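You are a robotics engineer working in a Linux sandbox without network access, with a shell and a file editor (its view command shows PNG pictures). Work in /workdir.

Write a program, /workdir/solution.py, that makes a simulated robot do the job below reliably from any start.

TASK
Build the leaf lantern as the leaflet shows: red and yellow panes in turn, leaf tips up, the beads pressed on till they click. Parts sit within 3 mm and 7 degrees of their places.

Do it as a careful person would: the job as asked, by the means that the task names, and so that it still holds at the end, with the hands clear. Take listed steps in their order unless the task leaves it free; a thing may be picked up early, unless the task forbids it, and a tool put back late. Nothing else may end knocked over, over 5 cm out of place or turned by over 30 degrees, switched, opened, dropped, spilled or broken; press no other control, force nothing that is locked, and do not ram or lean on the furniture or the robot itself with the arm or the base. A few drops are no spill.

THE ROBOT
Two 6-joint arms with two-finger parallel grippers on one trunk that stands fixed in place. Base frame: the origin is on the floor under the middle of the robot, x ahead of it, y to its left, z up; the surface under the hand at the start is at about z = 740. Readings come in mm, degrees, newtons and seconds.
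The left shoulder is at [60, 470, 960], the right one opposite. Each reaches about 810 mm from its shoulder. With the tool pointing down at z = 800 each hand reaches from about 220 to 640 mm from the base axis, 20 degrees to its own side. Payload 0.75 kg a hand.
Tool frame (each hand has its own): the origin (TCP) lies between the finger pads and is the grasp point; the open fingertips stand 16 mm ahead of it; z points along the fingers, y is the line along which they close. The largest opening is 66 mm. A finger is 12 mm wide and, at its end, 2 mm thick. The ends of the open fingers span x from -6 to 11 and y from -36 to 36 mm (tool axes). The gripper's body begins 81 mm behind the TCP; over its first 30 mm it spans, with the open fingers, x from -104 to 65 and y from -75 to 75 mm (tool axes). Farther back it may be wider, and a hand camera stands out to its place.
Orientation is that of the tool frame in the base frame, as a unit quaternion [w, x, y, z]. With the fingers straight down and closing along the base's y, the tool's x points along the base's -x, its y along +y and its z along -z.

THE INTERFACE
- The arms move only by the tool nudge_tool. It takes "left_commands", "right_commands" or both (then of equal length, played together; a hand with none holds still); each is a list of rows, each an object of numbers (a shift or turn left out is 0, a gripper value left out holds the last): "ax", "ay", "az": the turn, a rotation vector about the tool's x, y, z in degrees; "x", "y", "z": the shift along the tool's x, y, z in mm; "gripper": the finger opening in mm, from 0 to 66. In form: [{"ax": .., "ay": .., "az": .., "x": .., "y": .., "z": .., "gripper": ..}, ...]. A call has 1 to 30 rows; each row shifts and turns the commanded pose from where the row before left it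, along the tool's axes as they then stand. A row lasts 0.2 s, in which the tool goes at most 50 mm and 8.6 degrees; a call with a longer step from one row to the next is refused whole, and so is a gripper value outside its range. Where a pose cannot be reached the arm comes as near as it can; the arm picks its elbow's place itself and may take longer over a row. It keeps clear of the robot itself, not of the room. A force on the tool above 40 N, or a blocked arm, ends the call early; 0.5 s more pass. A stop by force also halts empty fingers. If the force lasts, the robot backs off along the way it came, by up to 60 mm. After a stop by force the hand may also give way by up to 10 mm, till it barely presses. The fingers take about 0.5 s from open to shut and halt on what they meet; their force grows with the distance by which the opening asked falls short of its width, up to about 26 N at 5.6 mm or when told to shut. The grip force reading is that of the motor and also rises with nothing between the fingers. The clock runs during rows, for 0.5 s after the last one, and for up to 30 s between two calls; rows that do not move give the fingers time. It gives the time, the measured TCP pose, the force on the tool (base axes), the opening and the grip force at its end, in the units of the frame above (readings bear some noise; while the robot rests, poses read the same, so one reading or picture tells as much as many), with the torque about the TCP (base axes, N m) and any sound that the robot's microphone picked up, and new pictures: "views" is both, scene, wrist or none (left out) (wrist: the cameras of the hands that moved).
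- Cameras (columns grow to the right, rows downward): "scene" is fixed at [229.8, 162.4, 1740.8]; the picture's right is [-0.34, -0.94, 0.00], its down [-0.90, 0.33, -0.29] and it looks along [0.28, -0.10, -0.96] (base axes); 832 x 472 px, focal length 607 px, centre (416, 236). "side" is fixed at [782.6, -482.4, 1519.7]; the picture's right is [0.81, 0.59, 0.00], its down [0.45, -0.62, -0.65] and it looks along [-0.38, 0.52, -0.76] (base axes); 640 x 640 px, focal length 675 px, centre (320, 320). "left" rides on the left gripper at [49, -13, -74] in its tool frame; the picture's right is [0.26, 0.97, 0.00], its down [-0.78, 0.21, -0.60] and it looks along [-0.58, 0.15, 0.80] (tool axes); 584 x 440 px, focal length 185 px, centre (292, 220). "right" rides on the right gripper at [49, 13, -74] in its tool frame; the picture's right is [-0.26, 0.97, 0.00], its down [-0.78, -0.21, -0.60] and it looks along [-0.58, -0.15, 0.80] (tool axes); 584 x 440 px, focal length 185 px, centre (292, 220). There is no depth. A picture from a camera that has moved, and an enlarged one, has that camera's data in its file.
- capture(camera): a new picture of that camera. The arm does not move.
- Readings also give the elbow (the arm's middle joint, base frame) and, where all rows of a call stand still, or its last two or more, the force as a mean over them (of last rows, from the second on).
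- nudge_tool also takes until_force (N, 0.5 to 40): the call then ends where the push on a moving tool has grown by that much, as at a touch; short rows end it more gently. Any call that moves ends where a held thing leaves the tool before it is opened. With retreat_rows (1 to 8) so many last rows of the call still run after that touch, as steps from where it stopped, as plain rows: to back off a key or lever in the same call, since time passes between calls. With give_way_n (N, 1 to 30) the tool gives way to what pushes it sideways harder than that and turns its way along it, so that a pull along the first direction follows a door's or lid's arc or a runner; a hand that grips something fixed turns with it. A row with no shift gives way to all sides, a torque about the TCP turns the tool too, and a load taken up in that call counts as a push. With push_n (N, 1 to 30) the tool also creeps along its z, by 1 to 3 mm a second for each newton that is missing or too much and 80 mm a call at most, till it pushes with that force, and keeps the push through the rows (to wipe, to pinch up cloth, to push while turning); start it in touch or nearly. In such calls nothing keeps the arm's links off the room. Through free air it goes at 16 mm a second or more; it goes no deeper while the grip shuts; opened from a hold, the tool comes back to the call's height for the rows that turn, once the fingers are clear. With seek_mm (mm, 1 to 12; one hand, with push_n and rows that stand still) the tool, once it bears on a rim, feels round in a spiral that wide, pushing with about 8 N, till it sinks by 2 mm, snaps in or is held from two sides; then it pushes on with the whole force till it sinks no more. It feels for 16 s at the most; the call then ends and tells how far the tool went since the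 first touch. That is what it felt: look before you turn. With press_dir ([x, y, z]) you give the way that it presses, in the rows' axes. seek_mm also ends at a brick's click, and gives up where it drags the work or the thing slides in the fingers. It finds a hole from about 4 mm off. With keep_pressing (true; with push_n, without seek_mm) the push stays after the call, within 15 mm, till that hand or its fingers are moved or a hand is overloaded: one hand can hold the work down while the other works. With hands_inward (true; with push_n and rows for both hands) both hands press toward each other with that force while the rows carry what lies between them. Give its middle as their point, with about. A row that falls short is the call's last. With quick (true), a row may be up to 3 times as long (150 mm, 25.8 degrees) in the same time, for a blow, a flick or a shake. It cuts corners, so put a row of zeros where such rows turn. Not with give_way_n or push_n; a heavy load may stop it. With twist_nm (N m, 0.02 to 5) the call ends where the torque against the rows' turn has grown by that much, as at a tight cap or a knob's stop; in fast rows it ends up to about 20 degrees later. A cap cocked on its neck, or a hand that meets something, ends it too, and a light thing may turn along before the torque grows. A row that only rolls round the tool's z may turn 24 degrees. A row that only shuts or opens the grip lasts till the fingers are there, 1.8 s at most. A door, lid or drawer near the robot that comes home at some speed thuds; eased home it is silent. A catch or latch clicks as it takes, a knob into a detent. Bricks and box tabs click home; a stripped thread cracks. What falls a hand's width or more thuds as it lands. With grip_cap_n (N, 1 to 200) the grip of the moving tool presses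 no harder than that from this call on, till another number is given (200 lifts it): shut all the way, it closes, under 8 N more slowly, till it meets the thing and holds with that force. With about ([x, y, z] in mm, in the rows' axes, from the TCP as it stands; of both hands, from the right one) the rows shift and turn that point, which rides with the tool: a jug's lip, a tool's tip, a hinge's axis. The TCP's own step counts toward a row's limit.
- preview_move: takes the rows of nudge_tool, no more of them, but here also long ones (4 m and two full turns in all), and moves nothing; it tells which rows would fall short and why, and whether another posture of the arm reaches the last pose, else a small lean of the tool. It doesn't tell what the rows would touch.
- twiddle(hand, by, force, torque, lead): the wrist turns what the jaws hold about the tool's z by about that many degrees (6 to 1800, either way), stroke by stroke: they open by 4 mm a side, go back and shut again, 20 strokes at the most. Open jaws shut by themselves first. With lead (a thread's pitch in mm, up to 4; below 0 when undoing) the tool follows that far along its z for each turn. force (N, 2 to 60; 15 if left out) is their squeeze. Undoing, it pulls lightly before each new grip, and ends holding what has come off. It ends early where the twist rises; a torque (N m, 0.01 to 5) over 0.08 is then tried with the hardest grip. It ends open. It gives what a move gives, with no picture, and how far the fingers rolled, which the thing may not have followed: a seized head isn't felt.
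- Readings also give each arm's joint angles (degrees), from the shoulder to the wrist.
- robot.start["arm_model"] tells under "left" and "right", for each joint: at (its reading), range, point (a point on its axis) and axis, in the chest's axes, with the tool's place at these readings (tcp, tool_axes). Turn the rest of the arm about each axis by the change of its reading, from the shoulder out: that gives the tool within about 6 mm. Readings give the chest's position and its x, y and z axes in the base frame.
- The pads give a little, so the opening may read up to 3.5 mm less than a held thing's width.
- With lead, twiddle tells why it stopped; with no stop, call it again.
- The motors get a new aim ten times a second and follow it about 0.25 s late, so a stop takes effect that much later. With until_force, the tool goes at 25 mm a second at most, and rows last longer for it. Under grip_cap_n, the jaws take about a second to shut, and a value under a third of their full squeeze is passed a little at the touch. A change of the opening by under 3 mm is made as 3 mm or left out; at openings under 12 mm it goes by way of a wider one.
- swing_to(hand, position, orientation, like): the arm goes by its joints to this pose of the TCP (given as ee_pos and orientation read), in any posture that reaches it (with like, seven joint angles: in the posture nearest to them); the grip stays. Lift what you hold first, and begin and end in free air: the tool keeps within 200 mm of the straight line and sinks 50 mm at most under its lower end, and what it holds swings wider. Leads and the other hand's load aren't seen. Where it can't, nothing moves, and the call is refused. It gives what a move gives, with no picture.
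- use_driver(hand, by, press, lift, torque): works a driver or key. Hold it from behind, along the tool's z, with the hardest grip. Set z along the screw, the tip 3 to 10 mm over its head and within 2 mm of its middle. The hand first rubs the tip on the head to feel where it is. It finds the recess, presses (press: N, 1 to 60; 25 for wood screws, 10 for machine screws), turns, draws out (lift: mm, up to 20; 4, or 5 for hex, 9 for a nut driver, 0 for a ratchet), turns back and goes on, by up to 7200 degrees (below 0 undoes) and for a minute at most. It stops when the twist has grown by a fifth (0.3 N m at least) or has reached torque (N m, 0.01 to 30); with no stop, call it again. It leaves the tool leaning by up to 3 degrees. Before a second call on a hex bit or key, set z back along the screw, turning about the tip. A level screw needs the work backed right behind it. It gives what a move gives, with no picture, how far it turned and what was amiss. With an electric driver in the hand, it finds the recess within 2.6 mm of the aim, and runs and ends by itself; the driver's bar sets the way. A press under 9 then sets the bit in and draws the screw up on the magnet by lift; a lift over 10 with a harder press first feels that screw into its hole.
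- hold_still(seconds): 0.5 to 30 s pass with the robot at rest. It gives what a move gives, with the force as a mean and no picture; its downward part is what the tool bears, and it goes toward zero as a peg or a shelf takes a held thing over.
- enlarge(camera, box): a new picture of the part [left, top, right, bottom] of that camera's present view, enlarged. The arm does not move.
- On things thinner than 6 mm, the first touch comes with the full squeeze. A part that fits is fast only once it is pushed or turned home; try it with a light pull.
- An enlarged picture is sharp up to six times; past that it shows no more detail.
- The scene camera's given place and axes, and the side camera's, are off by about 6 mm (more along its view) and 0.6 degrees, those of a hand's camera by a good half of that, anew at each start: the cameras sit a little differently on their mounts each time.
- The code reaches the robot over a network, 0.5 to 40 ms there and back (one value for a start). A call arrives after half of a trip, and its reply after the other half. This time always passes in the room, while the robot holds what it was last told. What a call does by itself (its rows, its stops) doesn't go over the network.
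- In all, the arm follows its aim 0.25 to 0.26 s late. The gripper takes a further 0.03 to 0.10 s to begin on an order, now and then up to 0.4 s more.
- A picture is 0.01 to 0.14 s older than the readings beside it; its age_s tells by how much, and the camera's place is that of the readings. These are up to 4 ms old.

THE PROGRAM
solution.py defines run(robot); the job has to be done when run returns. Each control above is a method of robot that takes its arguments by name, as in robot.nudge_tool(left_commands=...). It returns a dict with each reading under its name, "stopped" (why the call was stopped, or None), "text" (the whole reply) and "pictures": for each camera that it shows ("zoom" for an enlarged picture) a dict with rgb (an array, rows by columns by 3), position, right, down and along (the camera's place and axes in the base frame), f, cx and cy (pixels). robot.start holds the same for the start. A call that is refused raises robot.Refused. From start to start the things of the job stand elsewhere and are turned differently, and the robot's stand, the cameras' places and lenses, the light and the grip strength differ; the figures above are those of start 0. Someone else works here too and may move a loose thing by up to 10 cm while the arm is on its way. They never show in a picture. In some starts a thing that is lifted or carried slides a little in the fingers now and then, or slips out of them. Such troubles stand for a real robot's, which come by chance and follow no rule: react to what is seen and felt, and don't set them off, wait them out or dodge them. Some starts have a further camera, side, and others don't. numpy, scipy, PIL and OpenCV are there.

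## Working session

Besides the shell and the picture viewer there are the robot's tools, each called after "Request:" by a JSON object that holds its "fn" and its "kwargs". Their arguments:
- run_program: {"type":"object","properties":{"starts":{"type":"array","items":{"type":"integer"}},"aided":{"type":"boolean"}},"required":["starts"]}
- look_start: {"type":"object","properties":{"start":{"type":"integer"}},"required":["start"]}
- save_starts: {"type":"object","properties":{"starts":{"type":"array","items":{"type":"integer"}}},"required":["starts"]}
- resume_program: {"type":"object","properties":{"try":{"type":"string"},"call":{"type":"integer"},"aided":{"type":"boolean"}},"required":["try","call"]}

Start 0 reads:
t: 0.0
left_ee_pos: [329.8, 129.0, 1026.5]
left_orientation: [-0.005, 0.001, 1.0, 0.004]
left_contact_force: [0.3, 0.0, 0.1]
left_torque: [0.01, 0.03, 0.0]
left_gripper_width: 65.9
left_finger_force: 0.0
left_joint angles: [51.6, 15.5, 0.0, 75.7, 0.2, 89.5, 51.5]
left_elbow: [146.0, 362.0, 1233.0]
right_ee_pos: [310.4, -170.7, 1057.9]
right_orientation: [-0.004, 0.0, 1.0, -0.004]
right_contact_force: [0.0, -0.5, 0.6]
right_torque: [-0.02, 0.02, -0.03]
right_gripper_width: 65.9
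right_finger_force: 0.0
right_joint angles: [50.1, 6.4, 0.0, 82.4, 0.0, 91.9, 50.0]
right_elbow: [119.0, -399.0, 1251.0]
chest position: [0.0, -0.1, 960.0]
chest axes: [[1.0, 0.0, 0.0], [0.0, 1.0, 0.0], [0.0, 0.0, 1.0]]
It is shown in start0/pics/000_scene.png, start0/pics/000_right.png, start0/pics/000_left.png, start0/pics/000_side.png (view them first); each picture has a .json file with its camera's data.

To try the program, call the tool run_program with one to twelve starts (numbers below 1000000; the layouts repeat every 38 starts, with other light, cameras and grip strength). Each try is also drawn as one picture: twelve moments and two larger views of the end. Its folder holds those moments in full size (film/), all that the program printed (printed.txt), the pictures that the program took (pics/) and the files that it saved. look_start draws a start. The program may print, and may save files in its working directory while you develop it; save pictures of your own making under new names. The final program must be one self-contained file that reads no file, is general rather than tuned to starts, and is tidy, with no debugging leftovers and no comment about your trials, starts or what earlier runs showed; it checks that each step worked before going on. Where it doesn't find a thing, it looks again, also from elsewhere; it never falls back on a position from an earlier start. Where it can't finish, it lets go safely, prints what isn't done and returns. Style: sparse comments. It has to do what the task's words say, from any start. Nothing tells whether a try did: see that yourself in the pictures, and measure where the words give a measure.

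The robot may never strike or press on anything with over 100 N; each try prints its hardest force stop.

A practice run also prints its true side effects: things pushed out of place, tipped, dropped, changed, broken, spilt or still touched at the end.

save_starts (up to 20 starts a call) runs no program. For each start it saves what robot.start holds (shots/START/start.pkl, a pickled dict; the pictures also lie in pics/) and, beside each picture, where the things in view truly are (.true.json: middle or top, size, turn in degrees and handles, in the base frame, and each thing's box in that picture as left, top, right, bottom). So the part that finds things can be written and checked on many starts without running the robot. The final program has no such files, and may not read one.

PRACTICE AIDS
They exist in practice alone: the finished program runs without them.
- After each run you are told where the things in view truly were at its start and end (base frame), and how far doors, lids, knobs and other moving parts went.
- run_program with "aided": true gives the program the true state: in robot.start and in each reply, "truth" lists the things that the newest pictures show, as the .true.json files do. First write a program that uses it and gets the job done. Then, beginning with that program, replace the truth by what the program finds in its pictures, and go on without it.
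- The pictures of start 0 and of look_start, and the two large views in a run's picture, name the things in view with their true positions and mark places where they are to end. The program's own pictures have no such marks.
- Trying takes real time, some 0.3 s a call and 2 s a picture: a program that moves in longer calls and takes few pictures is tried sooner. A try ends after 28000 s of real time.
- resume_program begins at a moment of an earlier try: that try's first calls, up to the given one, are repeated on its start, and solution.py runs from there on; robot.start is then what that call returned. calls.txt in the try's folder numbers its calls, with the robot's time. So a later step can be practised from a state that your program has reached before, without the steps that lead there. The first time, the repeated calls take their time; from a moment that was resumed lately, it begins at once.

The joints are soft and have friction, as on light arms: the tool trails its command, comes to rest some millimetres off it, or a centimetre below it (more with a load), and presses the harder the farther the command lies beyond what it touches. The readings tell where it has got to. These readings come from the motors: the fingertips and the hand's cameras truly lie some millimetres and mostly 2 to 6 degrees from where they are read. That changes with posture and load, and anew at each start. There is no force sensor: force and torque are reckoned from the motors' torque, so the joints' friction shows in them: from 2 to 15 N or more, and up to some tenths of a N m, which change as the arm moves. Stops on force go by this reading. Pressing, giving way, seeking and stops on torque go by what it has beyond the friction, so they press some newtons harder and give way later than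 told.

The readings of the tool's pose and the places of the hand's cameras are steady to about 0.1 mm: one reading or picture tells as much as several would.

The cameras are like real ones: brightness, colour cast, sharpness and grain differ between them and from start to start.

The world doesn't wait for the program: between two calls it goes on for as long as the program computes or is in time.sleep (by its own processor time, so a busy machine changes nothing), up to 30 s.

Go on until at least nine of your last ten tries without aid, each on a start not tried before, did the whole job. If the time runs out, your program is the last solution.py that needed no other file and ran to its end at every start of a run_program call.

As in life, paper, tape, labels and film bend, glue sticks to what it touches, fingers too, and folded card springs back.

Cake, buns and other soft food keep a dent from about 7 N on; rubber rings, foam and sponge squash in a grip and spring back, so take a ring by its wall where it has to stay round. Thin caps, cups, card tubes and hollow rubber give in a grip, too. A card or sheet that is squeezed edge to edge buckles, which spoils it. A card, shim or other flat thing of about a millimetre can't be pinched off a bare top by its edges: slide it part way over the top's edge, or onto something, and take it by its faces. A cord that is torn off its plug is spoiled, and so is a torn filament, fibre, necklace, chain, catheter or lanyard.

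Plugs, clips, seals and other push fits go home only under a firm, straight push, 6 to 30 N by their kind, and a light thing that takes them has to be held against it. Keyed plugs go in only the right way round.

```bash
cd /workdir; ls -laR . | head -50; cat start0/pics/*.json; nproc; free -g; python3 -V
```

```text
.:
total 16
drwxr-xr-x  4 agent agent 4096 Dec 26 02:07 .
drwxr-xr-x 22 root  root  4096 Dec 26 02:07 ..
drwxr-xr-x  2 agent agent 4096 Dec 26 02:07 pics
drwxr-xr-x  3 agent agent 4096 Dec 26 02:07 start0

./pics:
total 8
drwxr-xr-x 2 agent agent 4096 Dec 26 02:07 .
drwxr-xr-x 4 agent agent 4096 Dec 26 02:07 ..

./start0:
total 12
drwxr-xr-x 3 agent agent 4096 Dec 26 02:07 .
drwxr-xr-x 4 agent agent 4096 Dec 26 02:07 ..
drwxr-xr-x 2 agent agent 4096 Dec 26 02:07 pics

./start0/pics:
total 2112
drwxr-xr-x 2 agent agent   4096 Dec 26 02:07 .
drwxr-xr-x 3 agent agent   4096 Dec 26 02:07 ..
-rw-r--r-- 1 agent agent    196 Jan  1  1970 000_left.json
-rw-r--r-- 1 agent agent 411968 Jan  1  1970 000_left.png
-rw-r--r-- 1 agent agent    197 Jan  1  1970 000_right.json
-rw-r--r-- 1 agent agent 380778 Jan  1  1970 000_right.png
-rw-r--r-- 1 agent agent    197 Jan  1  1970 000_scene.json
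-rw-r--r-- 1 agent agent 635794 Jan  1  1970 000_scene.png
-rw-r--r-- 1 agent agent    194 Jan  1  1970 000_side.json
-rw-r--r-- 1 agent agent 700465 Jan  1  1970 000_side.png
{"position": [281.6, 114.9, 1101.1], "right": [-0.2537, 0.9672, 0.0126], "down": [0.7824, 0.1976, 0.5907], "along": [0.5688, 0.1597, -0.8068], "f": 185.3, "cx": 292.0, "cy": 220.0, "age_s": 0.042}{"position": [261.8, -157.0, 1132.4], "right": [0.2564, 0.9665, -0.0095], "down": [0.7796, -0.201, 0.5931], "along": [0.5714, -0.1595, -0.805], "f": 185.3, "cx": 292.0, "cy": 220.0, "age_s": 0.046}{"position": [229.8, 162.4, 1740.8], "right": [-0.3423, -0.9396, 0.0], "down": [-0.8982, 0.3272, -0.2936], "along": [0.2758, -0.1005, -0.9559], "f": 607.4, "cx": 416.0, "cy": 236.0, "age_s": 0.043}{"position": [782.6, -482.4, 1519.7], "right": [0.8096, 0.587, 0.0], "down": [0.4483, -0.6183, -0.6456], "along": [-0.379, 0.5226, -0.7637], "f": 674.6, "cx": 320.0, "cy": 320.0, "age_s": 0.019}2
               total        used        free      shared  buff/cache   available
Mem:               3           0           3           0           0           3
Swap:              0           0           0
Python 3.13.15
```

View /workdir/start0/pics/000_scene.png

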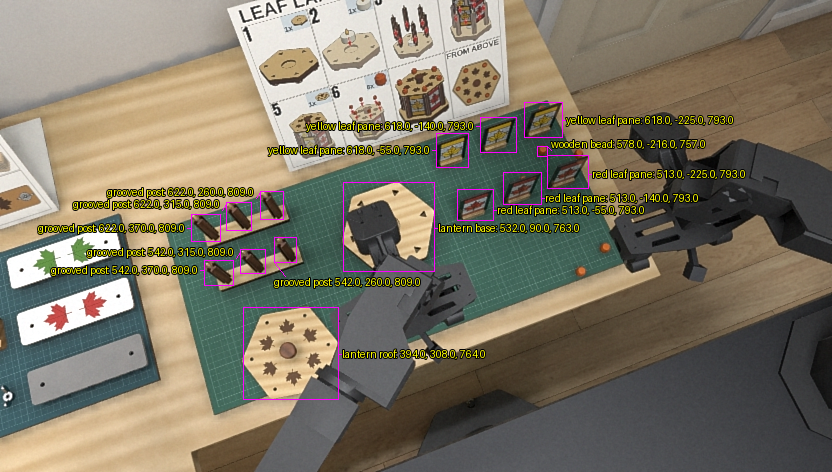

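View /workdir/start0/pics/000_side.png

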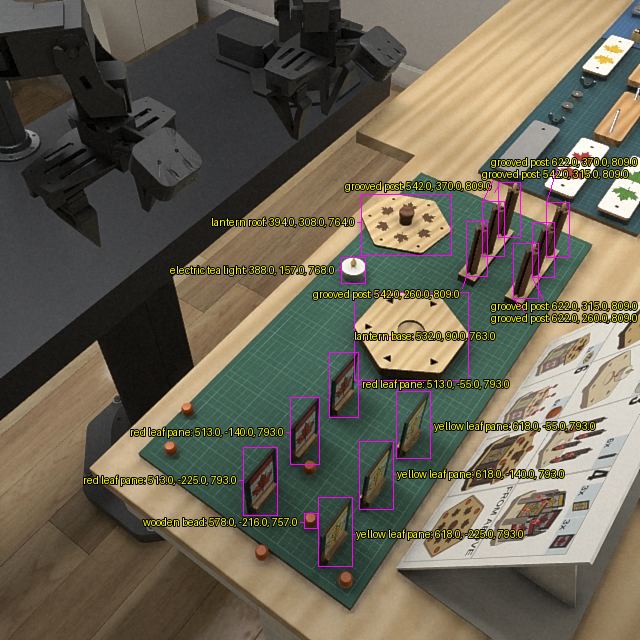

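View /workdir/start0/pics/000_left.png

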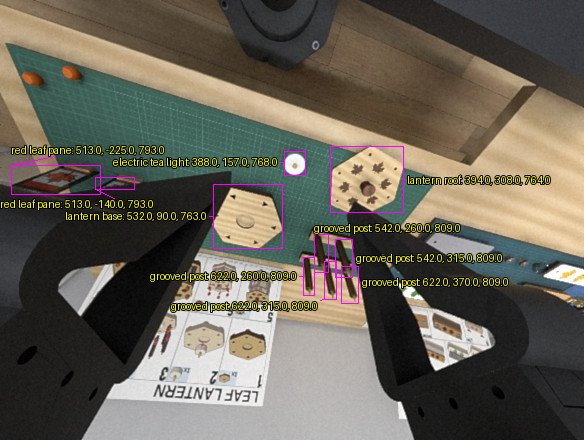

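View /workdir/start0/pics/000_right.png

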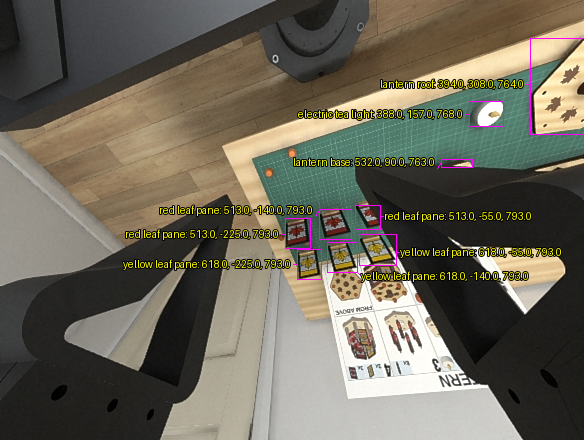

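Request:
{"fn": "save_starts", "kwargs": {"starts": [0,1,2,3,4,5,6,7,8,9,10,11,12,13,14,15,16,17,18,19]}}

```text
shots/0: start.pkl, pics/000_scene.true.json, pics/000_right.true.json, pics/000_left.true.json, pics/000_side.true.json
shots/1: start.pkl, pics/000_scene.true.json, pics/000_right.true.json, pics/000_left.true.json, pics/000_side.true.json
shots/2: start.pkl, pics/000_scene.true.json, pics/000_right.true.json, pics/000_left.true.json, pics/000_side.true.json
shots/3: start.pkl, pics/000_scene.true.json, pics/000_right.true.json, pics/000_left.true.json, pics/000_side.true.json
shots/4: start.pkl, pics/000_scene.true.json, pics/000_right.true.json, pics/000_left.true.json, pics/000_side.true.json
shots/5: start.pkl, pics/000_scene.true.json, pics/000_right.true.json, pics/000_left.true.json, pics/000_side.true.json
shots/6: start.pkl, pics/000_scene.true.json, pics/000_right.true.json, pics/000_left.true.json, pics/000_side.true.json
shots/7: start.pkl, pics/000_scene.true.json, pics/000_right.true.json, pics/000_left.true.json, pics/000_side.true.json
shots/8: start.pkl, pics/000_scene.true.json, pics/000_right.true.json, pics/000_left.true.json, pics/000_side.true.json
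shots/9: start.pkl, pics/000_scene.true.json, pics/000_right.true.json, pics/000_left.true.json, pics/000_side.true.json
shots/10: start.pkl, pics/000_scene.true.json, pics/000_right.true.json, pics/000_left.true.json, pics/000_side.true.json
shots/11: start.pkl, pics/000_scene.true.json, pics/000_right.true.json, pics/000_left.true.json, pics/000_side.true.json
shots/12: start.pkl, pics/000_scene.true.json, pics/000_right.true.json, pics/000_left.true.json, pics/000_side.true.json
shots/13: start.pkl, pics/000_scene.true.json, pics/000_right.true.json, pics/000_left.true.json, pics/000_side.true.json
shots/14: start.pkl, pics/000_scene.true.json, pics/000_right.true.json, pics/000_left.true.json, pics/000_side.true.json
shots/15: start.pkl, pics/000_scene.true.json, pics/000_right.true.json, pics/000_left.true.json, pics/000_side.true.json
shots/16: start.pkl, pics/000_scene.true.json, pics/000_right.true.json, pics/000_left.true.json, pics/000_side.true.json
shots/17: start.pkl, pics/000_scene.true.json, pics/000_right.true.json, pics/000_left.true.json, pics/000_side.true.json
shots/18: start.pkl, pics/000_scene.true.json, pics/000_right.true.json, pics/000_left.true.json, pics/000_side.true.json
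shots/19: start.pkl, pics/000_scene.true.json, pics/000_right.true.json, pics/000_left.true.json, pics/000_side.true.json
```

```bash
cd /workdir; cat > solution.py <<'EOF'
from PIL import Image
def run(robot):
    print(robot.start.keys())
    print(robot.start['text'])
    print(robot.start['arm_model'])
    print([m for m in dir(robot) if not m.startswith('_')])
    for i,(cam,box) in enumerate([('scene',[220,0,520,175]),('scene',[220,0,380,100]),('scene',[360,0,520,100]),('scene',[240,80,400,180]),('scene',[380,40,540,140]),('side',[390,310,640,620]),('side',[340,280,480,390]),('side',[450,170,580,310]),('side',[230,340,440,600]),('side',[330,180,460,290]),('scene',[180,180,320,300]),('scene',[430,90,600,230])]):
        r=robot.enlarge(camera=cam,box=box)
        print(r['text'], r['pictures']['zoom']['rgb'].shape)
EOF
```

```text
(no output)
```

Request:
{"fn": "run_program", "kwargs": {"starts": [0], "aided": true}}

```text
start 0: the program ran to its end; ended at 1 s after 12 calls; force stops 0; side effects: none; picture: runs/002_start0/film.png
truly, at the start (base frame, mm): lantern base middle [532.0, 90.0, 763.0], turned -90.0 degrees; electric tea light middle [388.0, 157.0, 768.0], turned -38.0 degrees; grooved post middle [542.0, 370.0, 809.0], turned -90.0 degrees; grooved post middle [542.0, 315.0, 809.0], turned -90.0 degrees; grooved post middle [542.0, 260.0, 809.0], turned -90.0 degrees; grooved post middle [622.0, 370.0, 809.0], turned -90.0 degrees; grooved post middle [622.0, 315.0, 809.0], turned -90.0 degrees; grooved post middle [622.0, 260.0, 809.0], turned -90.0 degrees; red leaf pane middle [513.0, -55.0, 793.0], turned -90.0 degrees; yellow leaf pane middle [618.0, -55.0, 793.0], turned -90.0 degrees; red leaf pane middle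 [513.0, -140.0, 793.0], turned -90.0 degrees; yellow leaf pane middle [618.0, -140.0, 793.0], turned -90.0 degrees; red leaf pane middle [513.0, -225.0, 793.0], turned -90.0 degrees; yellow leaf pane middle [618.0, -225.0, 793.0], turned -90.0 degrees; lantern roof middle [394.0, 308.0, 764.0], turned 81.0 degrees; wooden bead middle [578.0, -216.0, 757.0], turned 69.0 degrees
truly, at the end (base frame, mm): lantern base middle [532.0, 90.0, 763.0], turned -90.0 degrees; electric tea light middle [388.0, 157.0, 768.0], turned -38.0 degrees; grooved post middle [542.0, 370.0, 809.0], turned -90.0 degrees; grooved post middle [542.0, 315.0, 809.0], turned -90.0 degrees; grooved post middle [542.0, 260.0, 809.0], turned -90.0 degrees; grooved post middle [622.0, 370.0, 809.0], turned -90.0 degrees; grooved post middle [622.0, 315.0, 809.0], turned -90.0 degrees; grooved post middle [622.0, 260.0, 809.0], turned -90.0 degrees; red leaf pane middle [513.0, -55.0, 793.0], turned -90.0 degrees; yellow leaf pane middle [618.0, -55.0, 793.0], turned -90.0 degrees; red leaf pane middle [513.0, -140.0, 793.0], turned -90.0 degrees; yellow leaf pane middle [618.0, -140.0, 793.0], turned -90.0 degrees; red leaf pane middle [513.0, -225.0, 793.0], turned -90.0 degrees; yellow leaf pane middle [618.0, -225.0, 793.0], turned -90.0 degrees; lantern roof middle [394.0, 308.0, 764.0], turned 81.0 degrees; wooden bead middle [578.0, -216.0, 757.0], turned 69.0 degrees
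004, 0.0, 1.0, -0.004]
right_contact_force: [0.0, -0.5, 0.6]
right_torque: [-0.02, 0.02, -0.03]
right_gripper_width: 65.9
right_finger_force: 0.0
right_joint angles: [50.1, 6.4, 0.0, 82.4, 0.0, 91.9, 50.0]
right_elbow: [119.0, -399.0, 1251.0]
chest position: [0.0, -0.1, 960.0]
chest axes: [[1.0, 0.0, 0.0], [0.0, 1.0, 0.0], [0.0, 0.0, 1.0]]
{'left': {'at': [51.6, 15.55, 0.0, 75.74, 0.15, 89.51, 51.47], 'range': [[-175.0, 175.0], [-104.0, 70.0], [0.0, 0.0], [2.0, 178.0], [-175.0, 175.0], [-105.0, 126.0], [-175.0, 175.0]], 'point': [[60.0, 470.0, -48.0], [60.0, 470.0, 0.0], [60.0, 470.0, 0.0], [145.6, 362.0, 273.1], [269.8, 205.3, 268.6], [331.9, 127.0, 266.3], [330.8, 127.9, 161.6]], 'axis': [[0.0, 0.0, -1.0], [0.7837, 0.6212, 0.0], [0.0, 0.0, 0.0], [0.7837, 0.6212, 0.0], [-0.621, 0.7835, 0.0224], [0.7836, 0.6212, -0.0026], [0.0106, -0.0092, 0.9999]], 'slides': [False, False, False, False, False, False, False], 'tcp': [329.8, 128.8, 66.6], 'tool_axes': [[-1.0, 0.0014, 0.0099], [0.0015, 1.0, 0.0091], [-0.0098, 0.0092, -0.9999]]}, 'right': {'at': [50.11, 6.4, 0.0, 82.4, -0.01, 91.86, 50.04], 'range': [[-175.0, 175.0], [-104.0, 70.0], [0.0, 0.0], [2.0, 178.0], [-175.0, 175.0], [-105.0, 126.0], [-175.0, 175.0]], 'point': [[60.0, -470.0, -48.1], [60.0, -470.0, 0.0], [60.0, -470.0, 0.0], [119.4, -398.9, 291.5], [247.7, -245.5, 295.7], [311.8, -168.8, 297.8], [311.0, -169.8, 193.0]], 'axis': [[0.0, 0.0, 1.0], [-0.7672, 0.6414, 0.0], [0.0, 0.0, 0.0], [-0.7672, 0.6414, 0.0], [0.6412, 0.7671, 0.0209], [-0.7672, 0.6414, -0.0003], [-0.0072, -0.0091, -0.9999]], 'slides': [False, False, False, False, False, False, False], 'tcp': [310.4, -170.6, 98.0], 'tool_axes': [[-1.0, -0.0003, 0.0064], [-0.0003, 1.0, -0.0091], [-0.0064, -0.0091, -0.9999]]}}
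['Refused', 'start']
2.70 times; it has an f, cx and cy of its own (472, 832, 3)
4.72 times; it has an f, cx and cy of its own (472, 832, 3)
4.72 times; it has an f, cx and cy of its own (472, 832, 3)
4.72 times; it has an f, cx and cy of its own (472, 832, 3)
4.72 times; it has an f, cx and cy of its own (472, 832, 3)
2.06 times; it has an f, cx and cy of its own (640, 640, 3)
4.57 times; it has an f, cx and cy of its own (640, 640, 3)
4.57 times; it has an f, cx and cy of its own (640, 640, 3)
2.46 times; it has an f, cx and cy of its own (640, 640, 3)
4.92 times; it has an f, cx and cy of its own (640, 640, 3)
3.93 times; it has an f, cx and cy of its own (472, 832, 3)
3.37 times; it has an f, cx and cy of its own (472, 832, 3)
```

```bash
cd /workdir; ls -R runs | head -60; head -c 3000 runs/002_start0/printed.txt; cat shots/0/pics/000_side.true.json; cat runs/002_start0/calls.txt
```

```text
runs:
002_start0

runs/002_start0:
calls.txt
film
film.png
pics
printed.txt
solution.py

runs/002_start0/film:
00_0s.png
01_0s.png
02_0s.png
03_0s.png
04_0s.png
05_0s.png
06_1s.png
07_1s.png
08_1s.png
09_1s.png
10_1s.png
11_1s.png

runs/002_start0/pics:
000_left.json
000_left.png
000_right.json
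000_right.png
000_scene.json
000_scene.png
000_side.json
000_side.png
001_zoom.json
001_zoom.png
002_zoom.json
002_zoom.png
003_zoom.json
003_zoom.png
004_zoom.json
004_zoom.png
005_zoom.json
005_zoom.png
006_zoom.json
006_zoom.png
007_zoom.json
007_zoom.png
008_zoom.json
008_zoom.png
009_zoom.json
009_zoom.png
010_zoom.json
010_zoom.png
011_zoom.json
011_zoom.png
012_zoom.json
012_zoom.png
dict_keys(['stopped', 'text', 't', 'left_ee_pos', 'left_orientation', 'left_contact_force', 'left_torque', 'left_gripper_width', 'left_finger_force', 'left_joint angles', 'left_elbow', 'right_ee_pos', 'right_orientation', 'right_contact_force', 'right_torque', 'right_gripper_width', 'right_finger_force', 'right_joint angles', 'right_elbow', 'chest position', 'chest axes', 'truth', 'pictures', 'arm_model'])
t: 0.0
left_ee_pos: [329.8, 129.0, 1026.5]
left_orientation: [-0.005, 0.001, 1.0, 0.004]
left_contact_force: [0.3, 0.0, 0.1]
left_torque: [0.01, 0.03, 0.0]
left_gripper_width: 65.9
left_finger_force: 0.0
left_joint angles: [51.6, 15.5, 0.0, 75.7, 0.2, 89.5, 51.5]
left_elbow: [146.0, 362.0, 1233.0]
right_ee_pos: [310.4, -170.7, 1057.9]
right_orientation: [-0.004, 0.0, 1.0, -0.004]
right_contact_force: [0.0, -0.5, 0.6]
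right_torque: [-0.02, 0.02, -0.03]
right_gripper_width: 65.9
right_finger_force: 0.0
right_joint angles: [50.1, 6.4, 0.0, 82.4, 0.0, 91.9, 50.0]
right_elbow: [119.0, -399.0, 1251.0]
chest position: [0.0, -0.1, 960.0]
chest axes: [[1.0, 0.0, 0.0], [0.0, 1.0, 0.0], [0.0, 0.0, 1.0]]
{'left': {'at': [51.6, 15.55, 0.0, 75.74, 0.15, 89.51, 51.47], 'range': [[-175.0, 175.0], [-104.0, 70.0], [0.0, 0.0], [2.0, 178.0], [-175.0, 175.0], [-105.0, 126.0], [-175.0, 175.0]], 'point': [[60.0, 470.0, -48.0], [60.0, 470.0, 0.0], [60.0, 470.0, 0.0], [145.6, 362.0, 273.1], [269.8, 205.3, 268.6], [331.9, 127.0, 266.3], [330.8, 127.9, 161.6]], 'axis': [[0.0, 0.0, -1.0], [0.7837, 0.6212, 0.0], [0.0, 0.0, 0.0], [0.7837, 0.6212, 0.0], [-0.621, 0.7835, 0.0224], [0.7836, 0.6212, -0.0026], [0.0106, -0.0092, 0.9999]], 'slides': [False, False, False, False, False, False, False], 'tcp': [329.8, 128.8, 66.6], 'tool_axes': [[-1.0, 0.0014, 0.0099], [0.0015, 1.0, 0.0091], [-0.0098, 0.0092, -0.9999]]}, 'right': {'at': [50.11, 6.4, 0.0, 82.4, -0.01, 91.86, 50.04], 'range': [[-175.0, 175.0], [-104.0, 70.0], [0.0, 0.0], [2.0, 178.0], [-175.0, 175.0], [-105.0, 126.0], [-175.0, 175.0]], 'point': [[60.0, -470.0, -48.1], [60.0, -470.0, 0.0], [60.0, -470.0, 0.0], [119.4, -398.9, 291.5], [247.7, -245.5, 295.7], [311.8, -168.8, 297.8], [311.0, -169.8, 193.0]], 'axis': [[0.0, 0.0, 1.0], [-0.7672, 0.6414, 0.0], [0.0, 0.0, 0.0], [-0.7672, 0.6414, 0.0], [0.6412, 0.7671, 0.0209], [-0.7672, 0.6414, -0.0003], [-0.0072, -0.0091, -0.9999]], 'slides': [False, False, False, False, False, False, False], 'tcp': [310.4, -170.6, 98.0], 'tool_axes': [[-1.0, -0.0003, 0.0064], [-0.0003, 1.0, -0.0091], [-0.0064, -0.0091, -0.9999]]}}
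['Refused', 'start']
2.70 times; it has an f, cx and cy of its own (472, 832, 3)
4.72 times; it has an f, cx and cy of its own (472, 832, 3)
4.72 times; it has an f, cx and cy of its own (472, 832, 3)
4.72 times; it has an f, cx and cy of its own (472, 832, 3)
4.72 times; it has an f, cx and cy of its own (472, 832, 3)
2.06 times; it has an f, cx and cy of its own (640, 640, 3)
4.57 times; it has an f, cx and cy of its own (640, 640, 3)
4.57 times; it has an f, cx an{"time_s": 0.0, "things": [{"name": "lantern base", "centre": [532.0, 90.0, 763.0], "size": [162.0, 140.0, 29.0], "yaw": -90.0, "tilt": 0, "foot_top_z": [749.0, 778.0], "box": [354, 292, 468, 380]}, {"name": "electric tea light", "centre": [388.0, 157.0, 768.0], "size": [38.0, 38.0, 38.0], "yaw": -38.0, "tilt": 0, "foot_top_z": [749.0, 787.0], "box": [341, 257, 365, 283]}, {"name": "grooved post", "centre": [542.0, 370.0, 809.0], "size": [16.0, 18.0, 118.0], "yaw": -90.0, "tilt": 0, "foot_top_z": [750.0, 867.0], "box": [498, 182, 520, 237]}, {"name": "grooved post", "centre": [542.0, 315.0, 809.0], "size": [16.0, 18.0, 118.0], "yaw": -90.0, "tilt": 0, "foot_top_z": [750.0, 867.0], "box": [482, 201, 504, 256]}, {"name": "grooved post", "centre": [542.0, 260.0, 809.0], "size": [16.0, 18.0, 118.0], "yaw": -90.0, "tilt": 0, "foot_top_z": [750.0, 867.0], "box": [466, 221, 487, 276]}, {"name": "grooved post", "centre": [622.0, 370.0, 809.0], "size": [16.0, 18.0, 118.0], "yaw": -90.0, "tilt": 0, "foot_top_z": [750.0, 867.0], "box": [546, 202, 569, 257]}, {"name": "grooved post", "centre": [622.0, 315.0, 809.0], "size": [16.0, 18.0, 118.0], "yaw": -90.0, "tilt": 0, "foot_top_z": [750.0, 867.0], "box": [532, 222, 554, 277]}, {"name": "grooved post", "centre": [622.0, 260.0, 809.0], "size": [16.0, 18.0, 118.0], "yaw":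 -90.0, "tilt": 0, "foot_top_z": [750.0, 867.0], "box": [513, 243, 538, 298]}, {"name": "red leaf pane", "centre": [513.0, -55.0, 793.0], "size": [54.0, 3.0, 88.0], "yaw": -90.0, "tilt": 2, "foot_top_z": [749.0, 838.0], "box": [329, 352, 358, 417]}, {"name": "yellow leaf pane", "centre": [618.0, -55.0, 793.0], "size": [54.0, 3.0, 88.0], "yaw": -90.0, "tilt": 2, "foot_top_z": [749.0, 838.0], "box": [396, 391, 430, 458]}, {"name": "red leaf pane", "centre": [513.0, -140.0, 793.0], "size": [54.0, 3.0, 88.0], "yaw": -90.0, "tilt": 2, "foot_top_z": [749.0, 838.0], "box": [290, 397, 319, 464]}, {"name": "yellow leaf pane", "centre": [618.0, -140.0, 793.0], "size": [54.0, 3.0, 88.0], "yaw": -90.0, "tilt": 2, "foot_top_z": [749.0, 838.0], "box": [359, 441, 393, 509]}, {"name": "red leaf pane", "centre": [513.0, -225.0, 793.0], "size": [54.0, 3.0, 88.0], "yaw": -90.0, "tilt": 2, "foot_top_z": [749.0, 838.0], "box": [243, 447, 277, 515]}, {"name": "yellow leaf pane", "centre": [618.0, -225.0, 793.0], "size": [54.0, 3.0, 88.0], "yaw": -90.0, "tilt": 2, "foot_top_z": [749.0, 838.0], "box": [318, 497, 352, 566]}, {"name": "lantern roof", "centre": [394.0, 308.0, 764.0], "size": [154.0, 133.0, 31.0], "yaw": 81.0, "tilt": 0, "foot_top_z": [749.0, 780.0], "box": [361, 194, 451, 255]}, {"name": "wooden bead", "centre": [578.0, -216.0, 757.0], "size": [16.0, 16.0, 16.0], "yaw": 69.0, "tilt": 0, "foot_top_z": [749.0, 765.0], "box": [304, 513, 317, 528]}]}1 0.1 s enlarge
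2 0.1 s enlarge
3 0.2 s enlarge
4 0.2 s enlarge
5 0.3 s enlarge
6 0.3 s enlarge
7 0.4 s enlarge
8 0.5 s enlarge
9 0.5 s enlarge
10 0.6 s enlarge
11 0.6 s enlarge
12 0.7 s enlarge
```

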